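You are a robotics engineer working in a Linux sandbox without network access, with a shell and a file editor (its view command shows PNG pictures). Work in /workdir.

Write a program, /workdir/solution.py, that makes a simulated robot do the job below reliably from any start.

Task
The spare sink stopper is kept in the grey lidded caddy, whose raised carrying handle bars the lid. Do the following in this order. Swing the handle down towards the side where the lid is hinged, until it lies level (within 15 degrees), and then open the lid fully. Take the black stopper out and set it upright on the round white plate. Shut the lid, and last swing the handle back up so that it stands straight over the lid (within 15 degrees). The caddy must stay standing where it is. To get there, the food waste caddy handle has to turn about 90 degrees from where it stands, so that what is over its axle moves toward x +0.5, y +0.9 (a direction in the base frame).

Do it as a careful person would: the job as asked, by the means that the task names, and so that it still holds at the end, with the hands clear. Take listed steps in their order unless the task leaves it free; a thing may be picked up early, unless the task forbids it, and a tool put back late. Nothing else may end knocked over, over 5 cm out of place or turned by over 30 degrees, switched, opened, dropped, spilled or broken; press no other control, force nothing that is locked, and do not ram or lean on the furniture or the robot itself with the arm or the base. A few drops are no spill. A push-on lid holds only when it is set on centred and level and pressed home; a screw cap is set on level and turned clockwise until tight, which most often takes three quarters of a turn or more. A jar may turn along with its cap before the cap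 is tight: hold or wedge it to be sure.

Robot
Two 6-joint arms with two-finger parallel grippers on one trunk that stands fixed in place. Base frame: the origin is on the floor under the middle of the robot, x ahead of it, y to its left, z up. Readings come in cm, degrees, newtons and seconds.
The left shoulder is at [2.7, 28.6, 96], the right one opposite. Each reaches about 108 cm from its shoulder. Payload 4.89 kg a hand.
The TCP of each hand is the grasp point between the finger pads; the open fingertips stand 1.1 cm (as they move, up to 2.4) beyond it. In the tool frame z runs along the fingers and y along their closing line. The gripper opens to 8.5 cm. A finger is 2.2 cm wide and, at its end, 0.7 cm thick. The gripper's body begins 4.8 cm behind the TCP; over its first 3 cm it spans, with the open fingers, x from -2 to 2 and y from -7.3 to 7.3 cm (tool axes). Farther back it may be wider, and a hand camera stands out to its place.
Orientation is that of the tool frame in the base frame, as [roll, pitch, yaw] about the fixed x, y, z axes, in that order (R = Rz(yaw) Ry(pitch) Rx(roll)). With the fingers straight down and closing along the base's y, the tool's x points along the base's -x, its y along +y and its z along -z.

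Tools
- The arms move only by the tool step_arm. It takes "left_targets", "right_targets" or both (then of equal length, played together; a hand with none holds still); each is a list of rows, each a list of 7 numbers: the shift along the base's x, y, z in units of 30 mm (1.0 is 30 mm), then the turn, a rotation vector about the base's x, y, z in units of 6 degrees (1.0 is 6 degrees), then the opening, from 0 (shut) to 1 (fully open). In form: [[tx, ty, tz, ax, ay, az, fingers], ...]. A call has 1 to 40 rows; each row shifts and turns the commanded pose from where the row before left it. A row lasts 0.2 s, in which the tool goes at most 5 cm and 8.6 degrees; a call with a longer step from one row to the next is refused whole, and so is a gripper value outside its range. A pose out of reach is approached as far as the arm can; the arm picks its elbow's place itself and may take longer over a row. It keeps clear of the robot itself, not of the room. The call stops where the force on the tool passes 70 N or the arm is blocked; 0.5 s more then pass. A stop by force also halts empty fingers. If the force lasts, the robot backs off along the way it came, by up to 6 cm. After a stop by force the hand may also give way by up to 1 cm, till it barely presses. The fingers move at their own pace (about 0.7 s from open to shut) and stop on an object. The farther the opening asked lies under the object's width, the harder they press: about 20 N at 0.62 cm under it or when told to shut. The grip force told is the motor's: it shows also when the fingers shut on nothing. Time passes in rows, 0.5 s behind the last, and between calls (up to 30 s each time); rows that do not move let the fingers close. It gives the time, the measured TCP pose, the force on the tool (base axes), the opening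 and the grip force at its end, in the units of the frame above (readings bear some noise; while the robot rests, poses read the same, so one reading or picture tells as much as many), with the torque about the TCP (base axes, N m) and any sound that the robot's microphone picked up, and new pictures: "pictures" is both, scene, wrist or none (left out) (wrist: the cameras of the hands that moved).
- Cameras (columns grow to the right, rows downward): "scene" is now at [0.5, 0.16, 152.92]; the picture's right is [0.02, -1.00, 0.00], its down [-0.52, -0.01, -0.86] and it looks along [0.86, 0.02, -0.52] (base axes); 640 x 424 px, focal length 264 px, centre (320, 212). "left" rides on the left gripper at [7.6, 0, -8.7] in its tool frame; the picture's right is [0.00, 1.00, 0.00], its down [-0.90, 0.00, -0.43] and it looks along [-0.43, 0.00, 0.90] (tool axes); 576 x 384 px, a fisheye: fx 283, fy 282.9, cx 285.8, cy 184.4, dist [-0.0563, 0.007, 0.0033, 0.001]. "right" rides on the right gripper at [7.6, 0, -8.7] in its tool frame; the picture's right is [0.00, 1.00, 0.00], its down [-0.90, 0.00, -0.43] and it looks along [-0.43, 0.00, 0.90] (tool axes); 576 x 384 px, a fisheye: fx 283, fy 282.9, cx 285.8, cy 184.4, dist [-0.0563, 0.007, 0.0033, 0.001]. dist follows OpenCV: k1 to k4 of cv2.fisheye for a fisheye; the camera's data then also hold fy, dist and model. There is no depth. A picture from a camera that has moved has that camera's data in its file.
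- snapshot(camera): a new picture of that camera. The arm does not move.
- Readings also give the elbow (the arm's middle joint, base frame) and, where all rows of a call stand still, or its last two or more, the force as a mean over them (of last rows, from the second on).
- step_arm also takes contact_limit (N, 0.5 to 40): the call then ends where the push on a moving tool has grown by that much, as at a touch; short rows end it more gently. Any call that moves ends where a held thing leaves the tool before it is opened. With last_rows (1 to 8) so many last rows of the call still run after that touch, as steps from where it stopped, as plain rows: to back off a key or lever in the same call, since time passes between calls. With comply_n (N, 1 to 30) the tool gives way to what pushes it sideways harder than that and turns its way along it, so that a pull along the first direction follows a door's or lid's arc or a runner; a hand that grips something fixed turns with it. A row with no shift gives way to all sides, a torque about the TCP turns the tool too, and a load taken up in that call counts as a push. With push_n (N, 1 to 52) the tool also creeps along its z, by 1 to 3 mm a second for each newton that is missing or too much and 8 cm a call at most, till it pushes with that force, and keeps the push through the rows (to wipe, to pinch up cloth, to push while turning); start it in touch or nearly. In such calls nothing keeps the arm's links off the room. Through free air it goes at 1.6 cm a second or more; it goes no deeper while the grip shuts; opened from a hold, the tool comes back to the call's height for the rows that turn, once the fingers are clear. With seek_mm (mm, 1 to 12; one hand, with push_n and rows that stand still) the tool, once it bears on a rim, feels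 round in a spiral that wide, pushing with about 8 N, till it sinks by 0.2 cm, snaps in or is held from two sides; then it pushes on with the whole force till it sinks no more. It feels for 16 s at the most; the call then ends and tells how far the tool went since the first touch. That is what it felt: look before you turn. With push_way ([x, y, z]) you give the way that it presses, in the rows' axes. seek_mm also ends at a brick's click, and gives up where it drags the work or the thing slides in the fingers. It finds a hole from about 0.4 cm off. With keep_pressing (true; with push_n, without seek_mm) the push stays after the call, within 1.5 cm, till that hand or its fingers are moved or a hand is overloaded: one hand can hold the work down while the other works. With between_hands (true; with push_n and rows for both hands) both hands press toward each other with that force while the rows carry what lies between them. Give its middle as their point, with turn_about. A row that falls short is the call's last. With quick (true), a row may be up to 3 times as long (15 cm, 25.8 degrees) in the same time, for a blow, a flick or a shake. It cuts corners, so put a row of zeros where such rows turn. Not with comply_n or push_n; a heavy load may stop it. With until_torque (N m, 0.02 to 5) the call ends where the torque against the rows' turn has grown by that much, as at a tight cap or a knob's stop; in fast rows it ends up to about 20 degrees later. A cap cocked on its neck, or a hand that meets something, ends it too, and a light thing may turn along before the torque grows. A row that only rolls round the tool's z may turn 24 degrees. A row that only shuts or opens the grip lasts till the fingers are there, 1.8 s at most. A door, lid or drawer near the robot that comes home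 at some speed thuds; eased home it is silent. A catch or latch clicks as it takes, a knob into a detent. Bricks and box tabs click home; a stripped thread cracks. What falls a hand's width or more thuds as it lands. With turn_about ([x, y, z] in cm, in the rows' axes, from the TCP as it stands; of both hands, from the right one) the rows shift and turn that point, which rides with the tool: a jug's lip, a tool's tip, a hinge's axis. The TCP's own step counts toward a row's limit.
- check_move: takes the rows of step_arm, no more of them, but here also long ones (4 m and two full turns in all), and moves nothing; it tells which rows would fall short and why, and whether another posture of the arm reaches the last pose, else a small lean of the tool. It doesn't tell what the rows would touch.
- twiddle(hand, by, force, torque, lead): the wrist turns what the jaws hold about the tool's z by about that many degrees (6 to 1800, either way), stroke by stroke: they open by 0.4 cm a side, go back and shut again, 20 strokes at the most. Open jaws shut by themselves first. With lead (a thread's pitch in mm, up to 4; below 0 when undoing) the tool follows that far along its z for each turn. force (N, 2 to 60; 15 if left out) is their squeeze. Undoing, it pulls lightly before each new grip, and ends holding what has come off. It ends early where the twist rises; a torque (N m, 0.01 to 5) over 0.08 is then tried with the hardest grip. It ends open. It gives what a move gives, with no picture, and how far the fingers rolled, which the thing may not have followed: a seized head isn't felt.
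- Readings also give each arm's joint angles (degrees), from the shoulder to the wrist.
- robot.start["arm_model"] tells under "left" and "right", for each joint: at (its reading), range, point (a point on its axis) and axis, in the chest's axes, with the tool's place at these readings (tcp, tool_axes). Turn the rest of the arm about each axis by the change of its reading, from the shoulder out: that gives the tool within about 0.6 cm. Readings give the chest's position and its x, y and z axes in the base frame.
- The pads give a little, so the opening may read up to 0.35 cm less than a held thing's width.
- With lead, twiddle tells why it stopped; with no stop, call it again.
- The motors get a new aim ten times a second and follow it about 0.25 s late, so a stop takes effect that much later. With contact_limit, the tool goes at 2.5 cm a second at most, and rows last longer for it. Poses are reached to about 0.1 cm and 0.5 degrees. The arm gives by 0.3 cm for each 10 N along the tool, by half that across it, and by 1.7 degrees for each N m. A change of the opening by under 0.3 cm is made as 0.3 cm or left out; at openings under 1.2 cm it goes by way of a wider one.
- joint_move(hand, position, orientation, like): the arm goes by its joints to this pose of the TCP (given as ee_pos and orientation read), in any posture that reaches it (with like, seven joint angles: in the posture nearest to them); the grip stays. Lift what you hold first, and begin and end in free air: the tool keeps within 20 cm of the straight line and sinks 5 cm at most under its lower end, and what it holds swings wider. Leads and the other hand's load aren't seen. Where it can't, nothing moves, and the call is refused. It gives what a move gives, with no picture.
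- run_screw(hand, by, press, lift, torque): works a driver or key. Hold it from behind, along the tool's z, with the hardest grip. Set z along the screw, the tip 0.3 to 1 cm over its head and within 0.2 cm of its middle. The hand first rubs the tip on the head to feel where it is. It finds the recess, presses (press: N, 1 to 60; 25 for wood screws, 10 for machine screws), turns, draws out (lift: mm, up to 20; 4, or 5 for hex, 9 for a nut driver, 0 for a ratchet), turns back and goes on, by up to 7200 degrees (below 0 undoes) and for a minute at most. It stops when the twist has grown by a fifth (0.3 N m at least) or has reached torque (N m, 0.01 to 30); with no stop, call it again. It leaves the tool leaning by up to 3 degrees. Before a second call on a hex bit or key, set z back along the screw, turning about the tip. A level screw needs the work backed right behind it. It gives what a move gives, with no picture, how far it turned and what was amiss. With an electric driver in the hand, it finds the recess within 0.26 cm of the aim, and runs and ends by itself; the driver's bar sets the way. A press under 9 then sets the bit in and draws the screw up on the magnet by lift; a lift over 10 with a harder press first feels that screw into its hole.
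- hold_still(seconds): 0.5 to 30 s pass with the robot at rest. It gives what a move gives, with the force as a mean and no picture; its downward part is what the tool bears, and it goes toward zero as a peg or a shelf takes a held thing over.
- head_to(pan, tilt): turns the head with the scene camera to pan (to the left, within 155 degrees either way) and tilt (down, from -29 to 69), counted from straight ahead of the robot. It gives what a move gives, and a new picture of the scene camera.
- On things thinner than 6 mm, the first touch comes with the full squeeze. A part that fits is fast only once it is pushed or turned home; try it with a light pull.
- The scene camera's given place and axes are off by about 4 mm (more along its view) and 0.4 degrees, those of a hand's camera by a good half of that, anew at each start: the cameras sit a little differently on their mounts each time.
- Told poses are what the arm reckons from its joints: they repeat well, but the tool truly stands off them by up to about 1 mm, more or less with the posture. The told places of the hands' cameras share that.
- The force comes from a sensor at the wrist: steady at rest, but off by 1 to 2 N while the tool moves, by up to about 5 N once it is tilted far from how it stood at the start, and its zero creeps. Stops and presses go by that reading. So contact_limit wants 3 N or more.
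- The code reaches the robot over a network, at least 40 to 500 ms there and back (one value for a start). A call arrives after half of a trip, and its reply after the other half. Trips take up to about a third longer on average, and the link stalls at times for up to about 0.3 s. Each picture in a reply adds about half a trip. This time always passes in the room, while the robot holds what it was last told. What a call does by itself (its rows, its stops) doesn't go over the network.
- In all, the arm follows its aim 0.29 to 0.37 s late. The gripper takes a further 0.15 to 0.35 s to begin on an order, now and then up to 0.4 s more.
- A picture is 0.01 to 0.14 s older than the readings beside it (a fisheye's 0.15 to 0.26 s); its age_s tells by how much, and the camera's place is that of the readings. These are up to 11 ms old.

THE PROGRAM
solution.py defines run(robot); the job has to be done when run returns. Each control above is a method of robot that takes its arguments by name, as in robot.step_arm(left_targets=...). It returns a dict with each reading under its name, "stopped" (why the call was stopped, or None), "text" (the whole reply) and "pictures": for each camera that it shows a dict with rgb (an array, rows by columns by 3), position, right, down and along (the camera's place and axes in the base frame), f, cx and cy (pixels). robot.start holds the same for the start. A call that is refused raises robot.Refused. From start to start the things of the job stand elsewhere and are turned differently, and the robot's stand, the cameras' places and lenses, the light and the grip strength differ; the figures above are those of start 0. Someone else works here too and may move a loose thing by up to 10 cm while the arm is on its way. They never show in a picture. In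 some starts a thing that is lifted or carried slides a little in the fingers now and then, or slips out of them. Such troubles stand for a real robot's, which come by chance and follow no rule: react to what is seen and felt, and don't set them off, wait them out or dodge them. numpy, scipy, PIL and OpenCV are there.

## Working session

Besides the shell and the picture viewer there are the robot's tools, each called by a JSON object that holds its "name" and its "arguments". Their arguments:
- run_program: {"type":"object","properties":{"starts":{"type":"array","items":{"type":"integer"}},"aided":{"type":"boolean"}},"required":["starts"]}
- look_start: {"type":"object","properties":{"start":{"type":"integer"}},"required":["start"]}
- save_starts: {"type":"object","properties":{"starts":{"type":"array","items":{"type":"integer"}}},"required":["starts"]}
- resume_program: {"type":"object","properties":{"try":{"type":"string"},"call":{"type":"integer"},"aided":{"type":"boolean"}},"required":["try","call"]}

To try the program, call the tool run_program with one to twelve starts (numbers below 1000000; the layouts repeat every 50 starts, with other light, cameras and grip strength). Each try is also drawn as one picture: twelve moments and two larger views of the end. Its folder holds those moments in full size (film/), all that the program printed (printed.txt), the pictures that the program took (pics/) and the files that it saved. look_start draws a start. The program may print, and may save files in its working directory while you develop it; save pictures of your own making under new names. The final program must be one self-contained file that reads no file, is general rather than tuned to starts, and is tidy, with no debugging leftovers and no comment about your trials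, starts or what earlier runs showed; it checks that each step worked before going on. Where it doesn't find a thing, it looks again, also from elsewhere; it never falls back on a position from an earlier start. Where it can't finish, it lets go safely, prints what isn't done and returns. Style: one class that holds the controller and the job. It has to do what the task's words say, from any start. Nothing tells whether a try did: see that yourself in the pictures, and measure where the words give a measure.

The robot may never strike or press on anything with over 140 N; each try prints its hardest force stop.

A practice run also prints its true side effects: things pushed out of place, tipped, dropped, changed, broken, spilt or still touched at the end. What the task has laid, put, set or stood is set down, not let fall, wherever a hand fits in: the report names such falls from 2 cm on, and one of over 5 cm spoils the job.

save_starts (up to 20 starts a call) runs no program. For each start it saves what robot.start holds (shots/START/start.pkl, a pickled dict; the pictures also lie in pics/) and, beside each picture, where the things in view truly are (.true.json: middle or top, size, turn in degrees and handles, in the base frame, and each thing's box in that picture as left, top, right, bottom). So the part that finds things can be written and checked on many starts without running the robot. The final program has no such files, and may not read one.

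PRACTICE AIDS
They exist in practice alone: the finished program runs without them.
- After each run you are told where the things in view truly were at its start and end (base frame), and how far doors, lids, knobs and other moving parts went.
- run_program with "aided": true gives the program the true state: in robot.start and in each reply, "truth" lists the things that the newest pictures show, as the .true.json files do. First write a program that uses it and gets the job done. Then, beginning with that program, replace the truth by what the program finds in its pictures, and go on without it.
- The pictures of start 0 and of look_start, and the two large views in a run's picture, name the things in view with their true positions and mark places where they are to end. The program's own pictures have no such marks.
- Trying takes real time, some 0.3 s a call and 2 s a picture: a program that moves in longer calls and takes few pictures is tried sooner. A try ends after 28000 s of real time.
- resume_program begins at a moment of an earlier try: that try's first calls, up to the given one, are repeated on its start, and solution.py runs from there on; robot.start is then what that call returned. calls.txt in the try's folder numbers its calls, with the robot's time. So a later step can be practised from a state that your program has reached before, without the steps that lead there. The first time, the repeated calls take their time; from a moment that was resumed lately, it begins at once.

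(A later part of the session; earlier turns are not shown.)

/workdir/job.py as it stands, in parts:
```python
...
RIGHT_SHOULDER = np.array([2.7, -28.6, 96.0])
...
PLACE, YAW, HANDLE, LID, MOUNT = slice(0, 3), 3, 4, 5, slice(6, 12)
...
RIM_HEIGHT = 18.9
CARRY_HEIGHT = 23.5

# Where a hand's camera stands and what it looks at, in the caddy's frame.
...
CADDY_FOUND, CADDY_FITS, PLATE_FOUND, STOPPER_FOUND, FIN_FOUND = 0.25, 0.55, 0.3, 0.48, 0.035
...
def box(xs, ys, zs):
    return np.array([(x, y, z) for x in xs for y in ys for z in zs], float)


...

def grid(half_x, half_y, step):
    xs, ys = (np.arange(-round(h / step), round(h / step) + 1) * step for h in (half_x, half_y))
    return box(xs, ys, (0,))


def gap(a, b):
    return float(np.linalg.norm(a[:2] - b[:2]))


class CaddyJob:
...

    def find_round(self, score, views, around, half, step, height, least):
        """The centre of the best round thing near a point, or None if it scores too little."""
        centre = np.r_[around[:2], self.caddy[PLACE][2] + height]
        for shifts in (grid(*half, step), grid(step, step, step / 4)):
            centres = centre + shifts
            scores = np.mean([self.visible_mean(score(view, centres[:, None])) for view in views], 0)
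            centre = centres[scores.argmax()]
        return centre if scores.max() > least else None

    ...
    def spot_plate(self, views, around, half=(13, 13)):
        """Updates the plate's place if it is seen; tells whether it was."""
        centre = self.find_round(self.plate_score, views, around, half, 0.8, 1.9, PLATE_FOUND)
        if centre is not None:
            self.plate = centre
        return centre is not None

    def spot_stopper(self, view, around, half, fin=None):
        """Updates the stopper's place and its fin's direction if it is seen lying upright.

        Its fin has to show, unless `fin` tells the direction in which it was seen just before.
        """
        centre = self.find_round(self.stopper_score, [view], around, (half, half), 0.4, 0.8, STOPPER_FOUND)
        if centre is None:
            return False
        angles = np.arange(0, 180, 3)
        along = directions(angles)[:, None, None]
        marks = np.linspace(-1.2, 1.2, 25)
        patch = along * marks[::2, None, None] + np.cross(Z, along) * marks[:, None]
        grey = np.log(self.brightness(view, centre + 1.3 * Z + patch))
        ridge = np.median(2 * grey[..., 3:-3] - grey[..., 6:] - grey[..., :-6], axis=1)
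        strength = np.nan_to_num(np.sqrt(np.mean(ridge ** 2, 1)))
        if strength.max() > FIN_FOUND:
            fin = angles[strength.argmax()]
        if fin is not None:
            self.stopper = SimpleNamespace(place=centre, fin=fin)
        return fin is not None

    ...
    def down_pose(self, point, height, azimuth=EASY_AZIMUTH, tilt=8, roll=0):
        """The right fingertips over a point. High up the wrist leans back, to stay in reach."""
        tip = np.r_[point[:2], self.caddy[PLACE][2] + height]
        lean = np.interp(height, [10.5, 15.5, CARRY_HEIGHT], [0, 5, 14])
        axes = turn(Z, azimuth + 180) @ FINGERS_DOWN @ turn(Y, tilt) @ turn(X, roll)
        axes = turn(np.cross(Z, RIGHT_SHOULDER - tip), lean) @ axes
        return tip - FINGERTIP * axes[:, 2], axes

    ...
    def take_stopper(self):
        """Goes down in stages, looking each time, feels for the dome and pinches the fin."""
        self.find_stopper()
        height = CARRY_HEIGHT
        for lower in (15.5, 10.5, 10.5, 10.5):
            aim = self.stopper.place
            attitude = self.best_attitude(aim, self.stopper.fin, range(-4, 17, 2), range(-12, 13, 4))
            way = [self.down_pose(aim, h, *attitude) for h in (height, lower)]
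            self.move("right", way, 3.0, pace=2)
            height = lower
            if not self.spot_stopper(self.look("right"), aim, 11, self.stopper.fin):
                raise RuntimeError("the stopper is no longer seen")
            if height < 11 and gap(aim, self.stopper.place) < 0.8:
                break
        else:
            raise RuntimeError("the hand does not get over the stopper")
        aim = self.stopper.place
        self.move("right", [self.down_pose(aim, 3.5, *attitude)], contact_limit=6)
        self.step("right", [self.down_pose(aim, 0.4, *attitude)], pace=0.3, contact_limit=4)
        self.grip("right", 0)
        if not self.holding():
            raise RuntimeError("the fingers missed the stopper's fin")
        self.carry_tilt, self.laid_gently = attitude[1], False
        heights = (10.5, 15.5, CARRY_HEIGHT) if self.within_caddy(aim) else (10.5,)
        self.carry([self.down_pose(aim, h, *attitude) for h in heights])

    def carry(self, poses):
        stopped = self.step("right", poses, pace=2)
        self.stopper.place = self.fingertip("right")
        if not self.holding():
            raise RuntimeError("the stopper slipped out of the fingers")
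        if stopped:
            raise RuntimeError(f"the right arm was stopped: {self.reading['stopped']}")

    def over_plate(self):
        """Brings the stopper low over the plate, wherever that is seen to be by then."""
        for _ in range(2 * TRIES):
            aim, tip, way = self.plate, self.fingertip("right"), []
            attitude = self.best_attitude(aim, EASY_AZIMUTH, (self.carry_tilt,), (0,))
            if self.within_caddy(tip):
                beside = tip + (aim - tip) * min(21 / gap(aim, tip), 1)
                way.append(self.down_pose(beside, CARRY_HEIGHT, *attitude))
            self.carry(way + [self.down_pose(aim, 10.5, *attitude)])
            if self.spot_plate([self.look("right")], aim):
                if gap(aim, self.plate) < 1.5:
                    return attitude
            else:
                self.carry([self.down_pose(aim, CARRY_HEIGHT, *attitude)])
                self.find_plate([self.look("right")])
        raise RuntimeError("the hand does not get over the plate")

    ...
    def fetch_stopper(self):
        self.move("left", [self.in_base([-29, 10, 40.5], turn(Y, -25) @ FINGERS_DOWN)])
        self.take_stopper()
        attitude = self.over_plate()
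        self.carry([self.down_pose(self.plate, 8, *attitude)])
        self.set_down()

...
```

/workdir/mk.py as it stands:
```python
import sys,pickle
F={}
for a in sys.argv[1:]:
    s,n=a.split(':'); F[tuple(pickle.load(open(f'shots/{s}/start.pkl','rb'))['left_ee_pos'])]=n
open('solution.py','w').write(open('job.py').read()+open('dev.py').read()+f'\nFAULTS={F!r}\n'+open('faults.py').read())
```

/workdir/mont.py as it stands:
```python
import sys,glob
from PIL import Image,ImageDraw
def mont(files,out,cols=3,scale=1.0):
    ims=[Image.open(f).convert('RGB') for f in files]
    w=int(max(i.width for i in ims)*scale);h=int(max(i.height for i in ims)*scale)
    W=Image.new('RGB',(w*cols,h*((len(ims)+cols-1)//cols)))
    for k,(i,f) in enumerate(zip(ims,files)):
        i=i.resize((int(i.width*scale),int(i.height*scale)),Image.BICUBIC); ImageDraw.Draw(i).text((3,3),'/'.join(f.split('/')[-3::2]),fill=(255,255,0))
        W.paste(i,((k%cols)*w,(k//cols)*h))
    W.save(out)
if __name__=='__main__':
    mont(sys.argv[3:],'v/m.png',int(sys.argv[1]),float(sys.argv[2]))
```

{"name": "run_program", "arguments": {"starts": [10,4,13,14,15,17,18,19,20,21,24,25], "aided": true}}

```text
start 10: the program ran to its end; ended at 233 s after 101 calls; force stops 0; side effects: stopper tipped; stopper was dropped, not set down; sink stopper was let fall 22 cm into its place; picture: runs/012_start10/film.png
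truly, at the start (base frame, cm): food waste caddy handle middle [67.0, 15.0, 116.9], turned to 0.0 degrees (shut -94.0, open 94.0); food waste caddy lid middle [67.0, 14.9, 111.0], turned to -0.0 degrees (shut 0.0, open 108.0); side plate middle [53.9, -25.3, 92.5], turned -117.0 degrees
truly, at the end (base frame, cm): food waste caddy handle middle [71.7, 23.1, 106.8], turned to -94.0 degrees (shut -94.0, open 94.0); food waste caddy lid middle [73.5, 26.3, 119.4], turned to 108.0 degrees (shut 0.0, open 108.0); side plate middle [53.9, -25.3, 92.5], turned -117.0 degrees; blue dish cloth middle [76.6, -38.6, 91.9], its own corners [[78.4, -38.9, 91.7], [68.5, -45.5, 91.9], [83.0, -44.3, 91.6], [82.3, -29.8, 91.8]], 73% lying open; ice cube tray middle [74.0, -62.0, 93.1], turned -88.0 degrees; food waste caddy middle [67.0, 15.0, 100.9], turned -30.0 degrees
truly, parts that move: food waste caddy handle turns from -94 (shut) to 94 (open) degrees: 0 at the start, -94 to 0 on the way, -94 at the end; food waste caddy lid turns from 0 (shut) to 108 (open) degrees: -0 at the start, -0 to 108 on the way, 108 at the end; spray bottle trigger turns from 0 (shut) to 20 (open) degrees: -0 at the start, -0 to -0 on the way, -0 at the end; kettle lid turns from 0 (shut) to 82 (open) degrees: -0 at the start, -0 to -0 on the way, -0 at the end; kettle switch turns from 0 (shut) to 14 (open) degrees: 0 at the start, 0 to 0 on the way, 0 at the end
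fault drop_rim
#42 ['heard: thud']
Setback: the stopper slipped out of the fingers
Setback: the stopper is not seen lying upright anywhere
Setback: the stopper is not seen lying upright anywhere
Setback: the stopper is not seen lying upright anywhere
Giving up, as it did not work in 4 tries. Not done: set the stopper on the plate; shut the lid; swing the handle up

start 4: the program ran to its end; ended at 206 s after 92 calls; force stops 0; side effects: stopper was dropped, not set down; sink stopper was let fall 9 cm into its place; picture: runs/012_start4/film.png
truly, at the start (base frame, cm): food waste caddy handle middle [67.0, 10.0, 116.9], turned to 0.0 degrees (shut -94.0, open 94.0); food waste caddy lid middle [67.0, 9.9, 111.0], turned to -0.0 degrees (shut 0.0, open 108.0); side plate middle [54.7, -33.3, 92.5], turned 82.0 degrees
truly, at the end (base frame, cm): food waste caddy handle middle [67.1, 10.1, 116.9], turned to -1.0 degrees (shut -94.0, open 94.0); food waste caddy lid middle [66.9, 9.8, 111.0], turned to -0.0 degrees (shut 0.0, open 108.0); sink stopper middle [54.5, -33.0, 93.1], turned -65.0 degrees; side plate middle [54.7, -33.3, 92.5], turned 82.0 degrees; food waste caddy middle [67.0, 9.9, 100.9], turned -30.0 degrees
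truly, parts that move: food waste caddy handle turns from -94 (shut) to 94 (open) degrees: 0 at the start, -94 to 0 on the way, -1 at the end; food waste caddy lid turns from 0 (shut) to 108 (open) degrees: -0 at the start, -0 to 108 on the way, -0 at the end; spray bottle trigger turns from 0 (shut) to 20 (open) degrees: -0 at the start, -0 to -0 on the way, -0 at the end; kettle lid turns from 0 (shut) to 82 (open) degrees: -0 at the start, -0 to -0 on the way, -0 at the end; kettle switch turns from 0 (shut) to 14 (open) degrees: 0 at the start, 0 to 0 on the way, 0 at the end
fault drop_plate
#42 ['heard: thud']
Setback: the stopper slipped out of the fingers
#76 ['heard: thud']

start 13: the program ran to its end; ended at 211 s after 95 calls; force stops 0; side effects: none; picture: runs/012_start13/film.png
truly, at the start (base frame, cm): food waste caddy handle middle [57.0, 10.0, 116.9], turned to 0.0 degrees (shut -94.0, open 94.0); food waste caddy lid middle [57.0, 9.9, 111.0], turned to -0.0 degrees (shut 0.0, open 108.0); side plate middle [63.0, -22.9, 92.5], turned 175.0 degrees
truly, at the end (base frame, cm): food waste caddy handle middle [57.0, 9.9, 116.9], turned to 0.4 degrees (shut -94.0, open 94.0); food waste caddy lid middle [56.9, 9.9, 111.0], turned to -0.0 degrees (shut 0.0, open 108.0); sink stopper middle [62.8, -22.4, 93.1], turned -65.0 degrees; side plate middle [63.0, -22.9, 92.5], turned 175.0 degrees; food waste caddy middle [57.0, 10.0, 100.9], turned -30.0 degrees
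truly, parts that move: food waste caddy handle turns from -94 (shut) to 94 (open) degrees: 0 at the start, -94 to 0.4 on the way, 0.4 at the end; food waste caddy lid turns from 0 (shut) to 108 (open) degrees: -0 at the start, -0 to 108 on the way, -0 at the end; spray bottle trigger turns from 0 (shut) to 20 (open) degrees: -0 at the start, -0 to -0 on the way, -0 at the end; kettle lid turns from 0 (shut) to 82 (open) degrees: -0 at the start, -0 to -0 on the way, -0 at the end; kettle switch turns from 0 (shut) to 14 (open) degrees: 0 at the start, 0 to 0 on the way, 0 at the end
fault drop_inner
#42 ['heard: thud']
Setback: the stopper slipped out of the fingers

start 14: the program ran to its end; ended at 183 s after 102 calls; force stops 0; side effects: stopper tipped; stopper was dropped, not set down; sink stopper was let fall 17 cm into its place; picture: runs/012_start14/film.png
truly, at the start (base frame, cm): food waste caddy handle middle [67.0, 10.0, 116.9], turned to 0.0 degrees (shut -94.0, open 94.0); food waste caddy lid middle [67.0, 9.9, 111.0], turned to -0.0 degrees (shut 0.0, open 108.0); side plate middle [54.8, -34.2, 92.5], turned -110.0 degrees
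truly, at the end (base frame, cm): food waste caddy handle middle [71.7, 18.1, 106.8], turned to -94.0 degrees (shut -94.0, open 94.0); food waste caddy lid middle [73.5, 21.3, 119.4], turned to 108.0 degrees (shut 0.0, open 108.0); sink stopper middle [55.7, -14.1, 92.4], turned -43.0 degrees; side plate middle [54.8, -34.2, 92.5], turned -110.0 degrees; blue dish cloth middle [76.6, -43.6, 91.9], its own corners [[78.4, -43.9, 91.7], [68.5, -50.5, 91.9], [83.0, -49.3, 91.6], [82.3, -34.8, 91.8]], 73% lying open; ice cube tray middle [74.0, -67.0, 93.1], turned -88.0 degrees; food waste caddy middle [67.0, 10.0, 100.9], turned -30.0 degrees
truly, parts that move: food waste caddy handle turns from -94 (shut) to 94 (open) degrees: 0 at the start, -94 to 0 on the way, -94 at the end; food waste caddy lid turns from 0 (shut) to 108 (open) degrees: -0 at the start, -0 to 108 on the way, 108 at the end; spray bottle trigger turns from 0 (shut) to 20 (open) degrees: -0 at the start, -0 to -0 on the way, -0 at the end; kettle lid turns from 0 (shut) to 82 (open) degrees: -0 at the start, -0 to -0 on the way, -0 at the end; kettle switch turns from 0 (shut) to 14 (open) degrees: 0 at the start, 0 to 0 on the way, 0 at the end
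fault drop_outer
#42 ['heard: thud']
Setback: the stopper slipped out of the fingers
Setback: the stopper is not seen lying upright anywhere
Setback: the stopper is not seen lying upright anywhere
Setback: the stopper is not seen lying upright anywhere
Giving up, as it did not work in 4 tries. Not done: set the stopper on the plate; shut the lid; swing the handle up

start 15: the program ran to its end; ended at 205 s after 103 calls; force stops 0; side effects: stopper tipped; stopper was dropped, not set down; sink stopper was let fall 19 cm into its place; picture: runs/012_start15/film.png
truly, at the start (base frame, cm): food waste caddy handle middle [62.0, 15.0, 116.9], turned to 0.0 degrees (shut -94.0, open 94.0); food waste caddy lid middle [62.0, 14.9, 111.0], turned to -0.0 degrees (shut 0.0, open 108.0); side plate middle [49.8, -27.3, 92.5], turned 94.0 degrees
truly, at the end (base frame, cm): food waste caddy handle middle [66.7, 23.1, 106.8], turned to -94.0 degrees (shut -94.0, open 94.0); food waste caddy lid middle [68.5, 26.3, 119.4], turned to 108.0 degrees (shut 0.0, open 108.0); sink stopper middle [52.6, -4.4, 92.5], turned -72.0 degrees; side plate middle [49.8, -27.3, 92.5], turned 94.0 degrees; blue dish cloth middle [71.6, -38.6, 91.9], its own corners [[73.4, -38.9, 91.7], [63.5, -45.5, 91.9], [78.0, -44.3, 91.6], [77.3, -29.8, 91.8]], 73% lying open; ice cube tray middle [69.0, -62.0, 93.1], turned -88.0 degrees; food waste caddy middle [62.0, 15.0, 100.9], turned -30.0 degrees
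truly, parts that move: food waste caddy handle turns from -94 (shut) to 94 (open) degrees: 0 at the start, -94 to 0 on the way, -94 at the end; food waste caddy lid turns from 0 (shut) to 108 (open) degrees: -0 at the start, -0 to 108 on the way, 108 at the end; kettle lid turns from 0 (shut) to 82 (open) degrees: -0 at the start, -0 to -0 on the way, -0 at the end; spray bottle trigger turns from 0 (shut) to 20 (open) degrees: -0 at the start, -0 to -0 on the way, -0 at the end; kettle switch turns from 0 (shut) to 14 (open) degrees: 0 at the start, 0 to 0 on the way, 0 at the end
fault drop_way
#42 ['heard: thud']
Setback: the stopper slipped out of the fingers
Setback: the stopper is not seen lying upright anywhere
Setback: the stopper is not seen lying upright anywhere
Setback: the stopper is not seen lying upright anywhere
Giving up, as it did not work in 4 tries. Not done: set the stopper on the plate; shut the lid; swing the handle up

start 17: the program ran to its end; ended at 223 s after 92 calls; force stops 0; side effects: none; picture: runs/012_start17/film.png
truly, at the start (base frame, cm): food waste caddy handle middle [67.0, 10.0, 116.9], turned to 0.0 degrees (shut -94.0, open 94.0); food waste caddy lid middle [66.9, 9.9, 111.0], turned to -0.0 degrees (shut 0.0, open 108.0); side plate middle [67.7, -17.8, 92.5], turned -2.0 degrees
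truly, at the end (base frame, cm): food waste caddy handle middle [67.0, 9.9, 116.9], turned to 0.2 degrees (shut -94.0, open 94.0); food waste caddy lid middle [66.9, 9.9, 111.0], turned to -0.0 degrees (shut 0.0, open 108.0); sink stopper middle [67.4, -17.8, 93.1], turned -66.0 degrees; side plate middle [67.7, -17.8, 92.5], turned -1.0 degrees; food waste caddy middle [67.0, 10.0, 100.9], turned -30.0 degrees
truly, parts that move: food waste caddy handle turns from -94 (shut) to 94 (open) degrees: 0 at the start, -94 to 0.2 on the way, 0.2 at the end; food waste caddy lid turns from 0 (shut) to 108 (open) degrees: -0 at the start, -0 to 108 on the way, -0 at the end; spray bottle trigger turns from 0 (shut) to 20 (open) degrees: -0 at the start, -0 to -0 on the way, -0 at the end; kettle lid turns from 0 (shut) to 82 (open) degrees: -0 at the start, -0 to -0 on the way, -0 at the end; kettle switch turns from 0 (shut) to 14 (open) degrees: 0 at the start, 0 to 0 on the way, 0 at the end
fault drop_way
#42 ['heard: thud']
Setback: the stopper slipped out of the fingers

start 18: the program ran to its end; ended at 208 s after 86 calls; force stops 0; side effects: none; picture: runs/012_start18/film.png
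truly, at the start (base frame, cm): food waste caddy handle middle [62.0, 10.0, 116.9], turned to 0.0 degrees (shut -94.0, open 94.0); food waste caddy lid middle [62.0, 9.9, 111.0], turned to -0.0 degrees (shut 0.0, open 108.0); side plate middle [52.3, -17.7, 92.5], turned -101.0 degrees
truly, at the end (base frame, cm): food waste caddy handle middle [61.9, 10.0, 116.9], turned to -0.8 degrees (shut -94.0, open 94.0); food waste caddy lid middle [61.8, 9.8, 111.0], turned to -0.0 degrees (shut 0.0, open 108.0); sink stopper middle [52.8, -17.7, 93.1], turned -65.0 degrees; side plate middle [52.3, -17.7, 92.5], turned -101.0 degrees; food waste caddy middle [61.9, 9.9, 100.9], turned -30.0 degrees
truly, parts that move: food waste caddy handle turns from -94 (shut) to 94 (open) degrees: 0 at the start, -94 to 0 on the way, -0.8 at the end; food waste caddy lid turns from 0 (shut) to 108 (open) degrees: -0 at the start, -0 to 108 on the way, -0 at the end; spray bottle trigger turns from 0 (shut) to 20 (open) degrees: -0 at the start, -0 to -0 on the way, -0 at the end; kettle lid turns from 0 (shut) to 82 (open) degrees: -0 at the start, -0 to -0 on the way, -0 at the end; kettle switch turns from 0 (shut) to 14 (open) degrees: 0 at the start, 0 to 0 on the way, 0 at the end
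fault lid_low
Setback: injected
#27 ['heard: thud']

start 19: the program ran to its end; ended at 199 s after 84 calls; force stops 0; side effects: none; picture: runs/012_start19/film.png
truly, at the start (base frame, cm): food waste caddy handle middle [57.0, 10.0, 116.9], turned to 0.0 degrees (shut -94.0, open 94.0); food waste caddy lid middle [57.0, 9.9, 111.0], turned to -0.0 degrees (shut 0.0, open 108.0); side plate middle [40.8, -24.1, 92.5], turned -166.0 degrees
truly, at the end (base frame, cm): food waste caddy handle middle [57.0, 10.0, 116.9], turned to 0.1 degrees (shut -94.0, open 94.0); food waste caddy lid middle [57.0, 9.9, 111.0], turned to -0.0 degrees (shut 0.0, open 108.0); sink stopper middle [41.4, -23.9, 93.1], turned -65.0 degrees; side plate middle [40.8, -24.1, 92.5], turned -166.0 degrees; food waste caddy middle [57.0, 10.0, 100.9], turned -30.0 degrees
truly, parts that move: food waste caddy handle turns from -94 (shut) to 94 (open) degrees: 0 at the start, -94 to 0.1 on the way, 0.1 at the end; food waste caddy lid turns from 0 (shut) to 108 (open) degrees: -0 at the start, -0 to 108 on the way, -0 at the end; spray bottle trigger turns from 0 (shut) to 20 (open) degrees: -0 at the start, -0 to -0 on the way, -0 at the end; kettle lid turns from 0 (shut) to 82 (open) degrees: -0 at the start, -0 to -0 on the way, -0 at the end; kettle switch turns from 0 (shut) to 14 (open) degrees: 0 at the start, 0 to 0 on the way, 0 at the end
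fault caddy_lid
Setback: the caddy has been moved

start 20: the program ran to its end; ended at 212 s after 80 calls; force stops 0; side effects: none; picture: runs/012_start20/film.png
truly, at the start (base frame, cm): food waste caddy handle middle [62.0, 5.0, 116.9], turned to 0.0 degrees (shut -94.0, open 94.0); food waste caddy lid middle [62.0, 4.9, 111.0], turned to -0.0 degrees (shut 0.0, open 108.0); side plate middle [47.3, -28.9, 92.5], turned -25.0 degrees
truly, at the end (base frame, cm): food waste caddy handle middle [62.0, 5.1, 116.9], turned to -0.8 degrees (shut -94.0, open 94.0); food waste caddy lid middle [61.9, 4.9, 111.0], turned to -0.0 degrees (shut 0.0, open 108.0); sink stopper middle [47.1, -29.1, 93.1], turned -65.0 degrees; side plate middle [47.3, -28.9, 92.5], turned -25.0 degrees; food waste caddy middle [62.0, 4.9, 100.9], turned -30.0 degrees
truly, parts that move: food waste caddy handle turns from -94 (shut) to 94 (open) degrees: 0 at the start, -94 to 0 on the way, -0.8 at the end; food waste caddy lid turns from 0 (shut) to 108 (open) degrees: -0 at the start, -0 to 108 on the way, -0 at the end; spray bottle trigger turns from 0 (shut) to 20 (open) degrees: -0 at the start, -0 to -0 on the way, -0 at the end; kettle lid turns from 0 (shut) to 82 (open) degrees: -0 at the start, -0 to -0 on the way, -0 at the end; kettle switch turns from 0 (shut) to 14 (open) degrees: 0 at the start, 0 to 0 on the way, 0 at the end
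fault plate_far

start 21: the program ran to its end; ended at 233 s after 103 calls; force stops 0; side effects: stopper tipped; stopper was dropped, not set down; sink stopper was let fall 22 cm into its place; picture: runs/012_start21/film.png
truly, at the start (base frame, cm): food waste caddy handle middle [62.0, 10.0, 116.9], turned to 0.0 degrees (shut -94.0, open 94.0); food waste caddy lid middle [62.0, 9.9, 111.0], turned to -0.0 degrees (shut 0.0, open 108.0); side plate middle [52.2, -34.1, 92.5], turned -4.0 degrees
truly, at the end (base frame, cm): food waste caddy handle middle [66.7, 18.1, 106.8], turned to -94.0 degrees (shut -94.0, open 94.0); food waste caddy lid middle [68.5, 21.3, 119.4], turned to 108.0 degrees (shut 0.0, open 108.0); side plate middle [52.2, -34.1, 92.5], turned -4.0 degrees; blue dish cloth middle [71.6, -43.6, 91.9], its own corners [[73.4, -43.9, 91.7], [63.5, -50.5, 91.9], [78.0, -49.3, 91.6], [77.3, -34.8, 91.8]], 73% lying open; ice cube tray middle [69.0, -67.0, 93.1], turned -88.0 degrees; teaspoon middle [80.5, -68.0, 92.2], turned -80.0 degrees; food waste caddy middle [62.0, 10.0, 100.9], turned -30.0 degrees; mug middle [89.0, -40.0, 96.2], turned -160.0 degrees; milk jug middle [90.0, -52.5, 96.5], turned 180.0 degrees
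truly, parts that move: food waste caddy handle turns from -94 (shut) to 94 (open) degrees: 0 at the start, -94 to 0 on the way, -94 at the end; food waste caddy lid turns from 0 (shut) to 108 (open) degrees: -0 at the start, -0 to 108 on the way, 108 at the end; spray bottle trigger turns from 0 (shut) to 20 (open) degrees: -0 at the start, -0 to -0 on the way, -0 at the end; kettle lid turns from 0 (shut) to 82 (open) degrees: -0 at the start, -0 to -0 on the way, -0 at the end; kettle switch turns from 0 (shut) to 14 (open) degrees: 0 at the start, 0 to 0 on the way, 0 at the end
fault drop_rim
#42 ['heard: thud']
Setback: the stopper slipped out of the fingers
Setback: the stopper is not seen lying upright anywhere
Setback: the stopper is not seen lying upright anywhere
Setback: the stopper is not seen lying upright anywhere
Giving up, as it did not work in 4 tries. Not done: set the stopper on the plate; shut the lid; swing the handle up

start 24: the program ran to its end; ended at 216 s after 95 calls; force stops 0; side effects: none; picture: runs/012_start24/film.png
truly, at the start (base frame, cm): food waste caddy handle middle [57.0, 15.0, 116.9], turned to 0.0 degrees (shut -94.0, open 94.0); food waste caddy lid middle [57.0, 14.9, 111.0], turned to -0.0 degrees (shut 0.0, open 108.0); side plate middle [43.1, -22.1, 92.5], turned 12.0 degrees
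truly, at the end (base frame, cm): food waste caddy handle middle [57.0, 15.1, 116.9], turned to -0.9 degrees (shut -94.0, open 94.0); food waste caddy lid middle [56.9, 14.9, 111.0], turned to -0.0 degrees (shut 0.0, open 108.0); sink stopper middle [42.4, -22.1, 93.1], turned -66.0 degrees; side plate middle [43.1, -22.1, 92.5], turned 12.0 degrees; food waste caddy middle [57.0, 15.0, 100.9], turned -30.0 degrees
truly, parts that move: food waste caddy handle turns from -94 (shut) to 94 (open) degrees: 0 at the start, -94 to 0 on the way, -0.9 at the end; food waste caddy lid turns from 0 (shut) to 108 (open) degrees: -0 at the start, -0 to 108 on the way, -0 at the end; spray bottle trigger turns from 0 (shut) to 20 (open) degrees: -0 at the start, -0 to -0 on the way, -0 at the end; kettle lid turns from 0 (shut) to 82 (open) degrees: -0 at the start, -0 to -0 on the way, -0 at the end; kettle switch turns from 0 (shut) to 14 (open) degrees: 0 at the start, 0 to 0 on the way, 0 at the end
fault drop_inner
#42 ['heard: thud']
Setback: the stopper slipped out of the fingers

start 25: the program ran to its end; ended at 132 s after 64 calls; force stops 0; side effects: stopper was dropped, not set down; sink stopper was let fall 20 cm into its place; picture: runs/012_start25/film.png
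truly, at the start (base frame, cm): food waste caddy handle middle [62.0, 5.0, 116.9], turned to 0.0 degrees (shut -94.0, open 94.0); food waste caddy lid middle [62.0, 4.9, 111.0], turned to -0.0 degrees (shut 0.0, open 108.0); side plate middle [68.1, -24.5, 92.5], turned -94.0 degrees
truly, at the end (base frame, cm): food waste caddy handle middle [66.7, 13.1, 106.8], turned to -94.0 degrees (shut -94.0, open 94.0); food waste caddy lid middle [68.5, 16.3, 119.4], turned to 108.0 degrees (shut 0.0, open 108.0); sink stopper middle [66.1, -16.3, 94.3], turned -64.0 degrees; side plate middle [68.1, -24.5, 92.5], turned -94.0 degrees; kettle switch middle [82.8, -19.4, 95.3], turned to 0.0 degrees (shut 0.0, open 14.0); food waste caddy middle [62.0, 5.0, 100.9], turned -30.0 degrees; kettle lid middle [93.8, -19.8, 113.0], turned to -0.0 degrees (shut 0.0, open 82.0); kettle middle [92.3, -22.2, 102.9], turned -120.0 degrees; kettle base middle [93.9, -19.5, 92.6], turned -120.0 degrees; blue dish cloth middle [71.6, -48.6, 91.9], its own corners [[73.4, -48.9, 91.7], [63.5, -55.5, 91.9], [78.0, -54.3, 91.6], [77.3, -39.8, 91.8]], 73% lying open; mug middle [89.0, -45.0, 96.2], turned -160.0 degrees; mug middle [101.5, -3.5, 96.2], turned 180.0 degrees; spray bottle middle [102.5, 8.5, 105.0], turned -70.0 degrees; kettle base cord middle [106.0, -30.1, 94.9]
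truly, parts that move: food waste caddy handle turns from -94 (shut) to 94 (open) degrees: 0 at the start, -94 to 0 on the way, -94 at the end; food waste caddy lid turns from 0 (shut) to 108 (open) degrees: -0 at the start, -0 to 108 on the way, 108 at the end; spray bottle trigger turns from 0 (shut) to 20 (open) degrees: -0 at the start, -0 to -0 on the way, -0 at the end; kettle lid turns from 0 (shut) to 82 (open) degrees: -0 at the start, -0 to -0 on the way, -0 at the end; kettle switch turns from 0 (shut) to 14 (open) degrees: 0 at the start, 0 to 0 on the way, 0 at the end
fault drop_edge
#42 ['heard: thud']
Setback: the stopper slipped out of the fingers
Setback: the stopper is no longer seen
Setback: the stopper is no longer seen
Setback: the stopper is no longer seen
Giving up, as it did not work in 4 tries. Not done: set the stopper on the plate; shut the lid; swing the handle up
```

```bash
cd /workdir; sed -n '/FAULT/,$p' runs/012_start25/log.txt | cut -c1-150 | head -28; ls runs/012_start25/pics | grep right.png | tail -7; sed -n '/FAULT/,$p' runs/011_start12/log.txt | grep -E "round|STOP|w=0\.[1-9]"| cut -c1-150 | head -20; python mont.py 3 0.8 $(ls runs/012_start25/pics/*right.png | tail -6 | head -3) $(ls runs/011_start12/pics/*right.png | tail -9 | head -3)
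```

```text
FAULT drop_edge
#41 t=100.9 right n=14 p=[65.71, -15.41, 116.97] F=[0.2, 0.5, -0.5] w=0.41/27.7 q=[14, 21, 0, 61, 83, 94, -101]  
#42 t=102.8 right n=4 p=[65.73, -15.41, 116.92] F=[0.2, 0.5, 0.0] w=1.66/0.0 q=[14, 21, 0, 61, 83, 94, -101]  ['heard: thud']
#43 t=104.9 right n=4 p=[65.73, -15.41, 116.92] F=[0.1, 0.3, -0.3] w=0.0/25.1 q=[14, 21, 0, 61, 83, 94, -101]  
#44 t=107.2 right n=8 p=[68.11, -24.06, 104.22] F=[-0.3, 0.2, 0.1] w=0.0/25.0 q=[6, 20, 0, 81, 103, 93, -110]  
#45 t=109.5 right n=5 p=[68.12, -24.05, 104.2] F=[-0.1, 0.3, 0.5] w=2.48/0.0 q=[6, 20, 0, 81, 103, 94, -110]  
#46 t=110.5 right n=1 p=[68.11, -24.04, 104.3] F=[-0.1, 0.3, 0.1] w=2.48/0.1 q=[6, 20, 0, 81, 103, 94, -110]  
#47 t=111.4 left n=1 p=[41.82, 27.94, 131.84] F=[-0.6, 0.4, 0.6] w=8.51/0.0 q=[-10, -28, 0, 92, 85, 75, -36]  
#48 t=113.1 right n=5 p=[68.18, -24.04, 117.33] F=[0.1, 0.2, 0.0] w=2.48/0.0 q=[6, 20, 0, 63, 84, 94, -110]  
#49 t=114.4 right n=3 p=[67.4, -23.92, 117.06] F=[0.8, 0.4, 0.2] w=4.0/0.0 q=[8, 10, 0, 80, 107, 99, -108]  
  round stopper_score [ 66.58 -15.8   92.13] 0.52 [66.1, -16.3, 94.3] -64.0 21
  stopper True namespace(place=array([ 66.58, -15.8 ,  92.13]), fin=np.int64(117))
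  attitude [-75.  -4.   0.] 1.21
#51 t=117.6 right n=8 p=[66.43, -15.98, 109.27] F=[-0.3, 0.3, 0.5] w=3.0/0.0 q=[10, 18, 0, 78, 100, 86, -95]  
  round stopper_score [ 66.58 -16.    92.13] 0.42 [66.1, -16.3, 94.3] -64.0 21
  stopper False namespace(place=array([ 66.58, -15.8 ,  92.13]), fin=np.int64(117))
#53 t=118.8 left n=1 p=[41.83, 28.06, 131.86] F=[-0.5, 0.3, 0.2] w=8.51/0.0 q=[-10, -28, 0, 92, 84, 74, -36]  
#54 t=120.1 right n=3 p=[66.43, -16.03, 117.21] F=[0.3, 0.5, 0.1] w=3.0/0.1 q=[10, 18, 0, 66, 88, 86, -95]  
#55 t=121.4 right n=3 p=[65.89, -15.58, 117.15] F=[0.8, 0.1, 0.1] w=4.0/0.0 q=[15, 13, 0, 77, 105, 99, -100]  
  round stopper_score [ 66.48 -15.8   92.13] 0.64 [66.1, -16.3, 94.3] -64.0 21
  stopper True namespace(place=array([ 66.48, -15.8 ,  92.13]), fin=np.int64(108))
  attitude [-85.   0.   0.] 1.26
#57 t=124.8 right n=8 p=[66.2, -15.84, 109.2] F=[0.0, 0.5, 0.4] w=3.0/0.1 q=[12, 18, 0, 77, 100, 90, -83]  
  round stopper_score [ 66.28 -15.4   92.13] 0.44 [66.1, -16.3, 94.3] -64.0 21
  stopper False namespace(place=array([ 66.48, -15.8 ,  92.13]), fin=np.int64(108))
#59 t=126.0 left n=1 p=[41.84, 27.95, 131.82] F=[-0.6, 0.4, 0.6] w=8.51/0.1 q=[-10, -28, 0, 92, 85, 75, -36]  
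#60 t=127.3 right n=3 p=[66.29, -15.86, 117.17] F=[0.6, 0.8, -0.4] w=3.0/0.1 q=[12, 18, 0, 66, 89, 90, -83]  
#61 t=128.9 right n=4 p=[65.79, -15.62, 117.14] F=[0.7, 0.3, -0.3] w=4.0/0.1 q=[15, 13, 0, 77, 105, 99, -100]  
047_right.png
065_right.png
068_right.png
072_right.png
075_right.png
079_right.png
082_right.png
#41 t=120.8 right n=18 p=[53.53, -15.41, 110.41] F=[-0.5, 0.7, 0.4] w=0.41/22.6 q=[17, 5, 0, 91, 97, 94, -98]  
  round plate_score [ 51.6  -23.6   93.35] 0.25 [51.4, -23.9, 92.5] -170.0 0
  round stopper_score [ 54.01 -15.34  92.25] 0.62 [53.6, -15.6, 94.4] -62.0 21
  round stopper_score [ 53.81 -15.14  92.25] 0.72 [53.6, -15.6, 94.4] -62.0 21
  round stopper_score [ 53.91 -15.54  92.25] 0.75 [53.6, -15.6, 94.4] -62.0 21
#59 t=152.4 right n=11 p=[53.82, -15.29, 96.68] F=[-0.4, -0.4, 3.1] w=3.0/0.8 q=[18, 11, 0, 105, 117, 96, -102] STOP stopped in row 5 (right hand): th
#60 t=154.9 right n=5 p=[53.83, -15.27, 96.73] F=[1.2, 0.9, 3.8] w=0.43/22.6 q=[18, 11, 0, 105, 117, 96, -102]  
#61 t=156.6 right n=4 p=[53.72, -15.33, 104.16] F=[-0.2, -0.3, -0.7] w=0.41/22.2 q=[18, 7, 0, 98, 106, 96, -102]  
#62 t=158.5 right n=5 p=[51.33, -24.05, 104.38] F=[-0.4, 0.0, 0.1] w=0.41/22.5 q=[9, -1, 0, 107, 107, 96, -106]  
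  round plate_score [ 51.2  -23.8   93.35] 0.57 [51.0, -23.7, 92.5] -175.0 0
#64 t=160.4 right n=2 p=[51.06, -23.47, 101.78] F=[-0.7, -0.1, 0.4] w=0.41/22.7 q=[9, 0, 0, 110, 111, 96, -106]  
#65 t=163.0 right n=2 p=[51.11, -23.5, 98.39] F=[-0.7, -0.1, 0.8] w=0.0/21.0 q=[9, 2, 0, 113, 116, 96, -106] STOP stopped in row 2 (right hand): the h
  round plate_score [ 51.2  -23.6   93.35] 0.49 [51.0, -23.7, 92.5] -175.0 0
  round stopper_score [ 51.3  -23.8   92.25] 0.97 [50.9, -23.7, 93.1] -64.0 0
```

View /workdir/v/m.png

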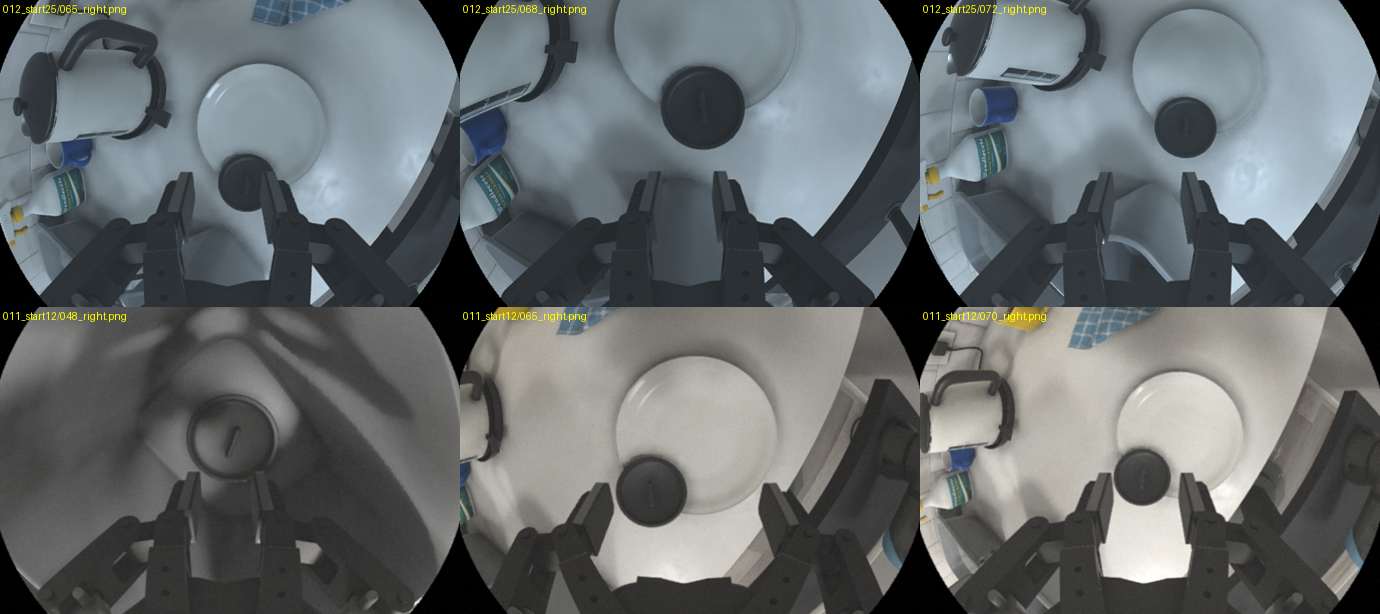

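```bash
cd /workdir; cp job.py job_v2.py; python - <<'E'
s=open('job.py').read()
def rep(a,b):
    global s
    assert s.count(a)==1,(a,s.count(a)); s=s.replace(a,b)
rep('''    def find_round(self, score, views, around, half, step, height, least):
        """The centre of the best round thing near a point, or None if it scores too little."""
        centre = np.r_[around[:2], self.caddy[PLACE][2] + height]
        for shifts in (grid(*half, step), grid(step, step, step / 4)):
''','''    def find_round(self, score, views, around, half, step, heights, least):
        """The centre of the best round thing near a point, or None if it scores too little."""
        centre = np.r_[around[:2], self.caddy[PLACE][2]]
        for shifts in (grid(*half, step, heights), grid(step, step, step / 4)):
''')
rep('''def grid(half_x, half_y, step):''','''def grid(half_x, half_y, step, heights=(0,)):''')
rep('''    return box(xs, ys, (0,))''','''    return box(xs, ys, heights)''')
rep('''around, half, 0.8, 1.9, PLATE_FOUND)''','''around, half, 0.8, (1.9,), PLATE_FOUND)''')
rep('''        centre = self.find_round(self.stopper_score, [view], around, (half, half), 0.4, 0.8, STOPPER_FOUND)
''','''        centre = self.find_round(self.stopper_score, [view], around, (half, half), 0.4,
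                                 STOPPER_HEIGHTS, STOPPER_FOUND)
''')
rep('''CARRY_HEIGHT = 23.5
''','''
# Heights over the counter: of the fingertips, and of a stopper lying flat or on the plate's rim.
CARRY_HEIGHT, HOVER_HEIGHT = 23.5, 6.0
STOPPER_HEIGHTS = (0.8, 2.4)
''')
rep('''        """The right fingertips over a point. High up the wrist leans back, to stay in reach."""''',
    '''        """The right fingertips over a point. High and far out the wrist leans back, to reach."""''')
rep('''[0, 5, 14])
''','''[0, 5, 14])
        lean *= np.interp(gap(tip, RIGHT_SHOULDER), [58, 70], [0, 1])
''')
rep('''self.down_pose(aim, 3.5, *attitude)''','''self.down_pose(aim, 4.5, *attitude)''')
rep('''self.carry(way + [self.down_pose(aim, 10.5, *attitude)])''','''self.carry(way + [self.down_pose(aim, HOVER_HEIGHT, *attitude)])''')
rep('''self.down_pose(self.plate, 8, *attitude)''','''self.down_pose(self.plate, HOVER_HEIGHT, *attitude)''')
open('job.py','w').write(s)
E
sed -n '/def over_plate/,/def find_plate/p' job.py
```

```text
    def over_plate(self):
        """Brings the stopper low over the plate, wherever that is seen to be by then."""
        for _ in range(2 * TRIES):
            aim, tip, way = self.plate, self.fingertip("right"), []
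            attitude = self.best_attitude(aim, EASY_AZIMUTH, (self.carry_tilt,), (0,))
            if self.within_caddy(tip):
                beside = tip + (aim - tip) * min(21 / gap(aim, tip), 1)
                way.append(self.down_pose(beside, CARRY_HEIGHT, *attitude))
            self.carry(way + [self.down_pose(aim, HOVER_HEIGHT, *attitude)])
            if self.spot_plate([self.look("right")], aim):
                if gap(aim, self.plate) < 1.5:
                    return attitude
            else:
                self.carry([self.down_pose(aim, CARRY_HEIGHT, *attitude)])
                self.find_plate([self.look("right")])
        raise RuntimeError("the hand does not get over the plate")

    def find_plate(self, views):
```

```bash
cd /workdir; python mk.py 3:drop_way 15:drop_way 14:drop_outer 25:drop_edge 4:drop_plate 12:drop_edge 5:plate+ 11:plate- 22:drop_way 28:drop_outer; python -c "import solution"
```

```text
(no output)
```

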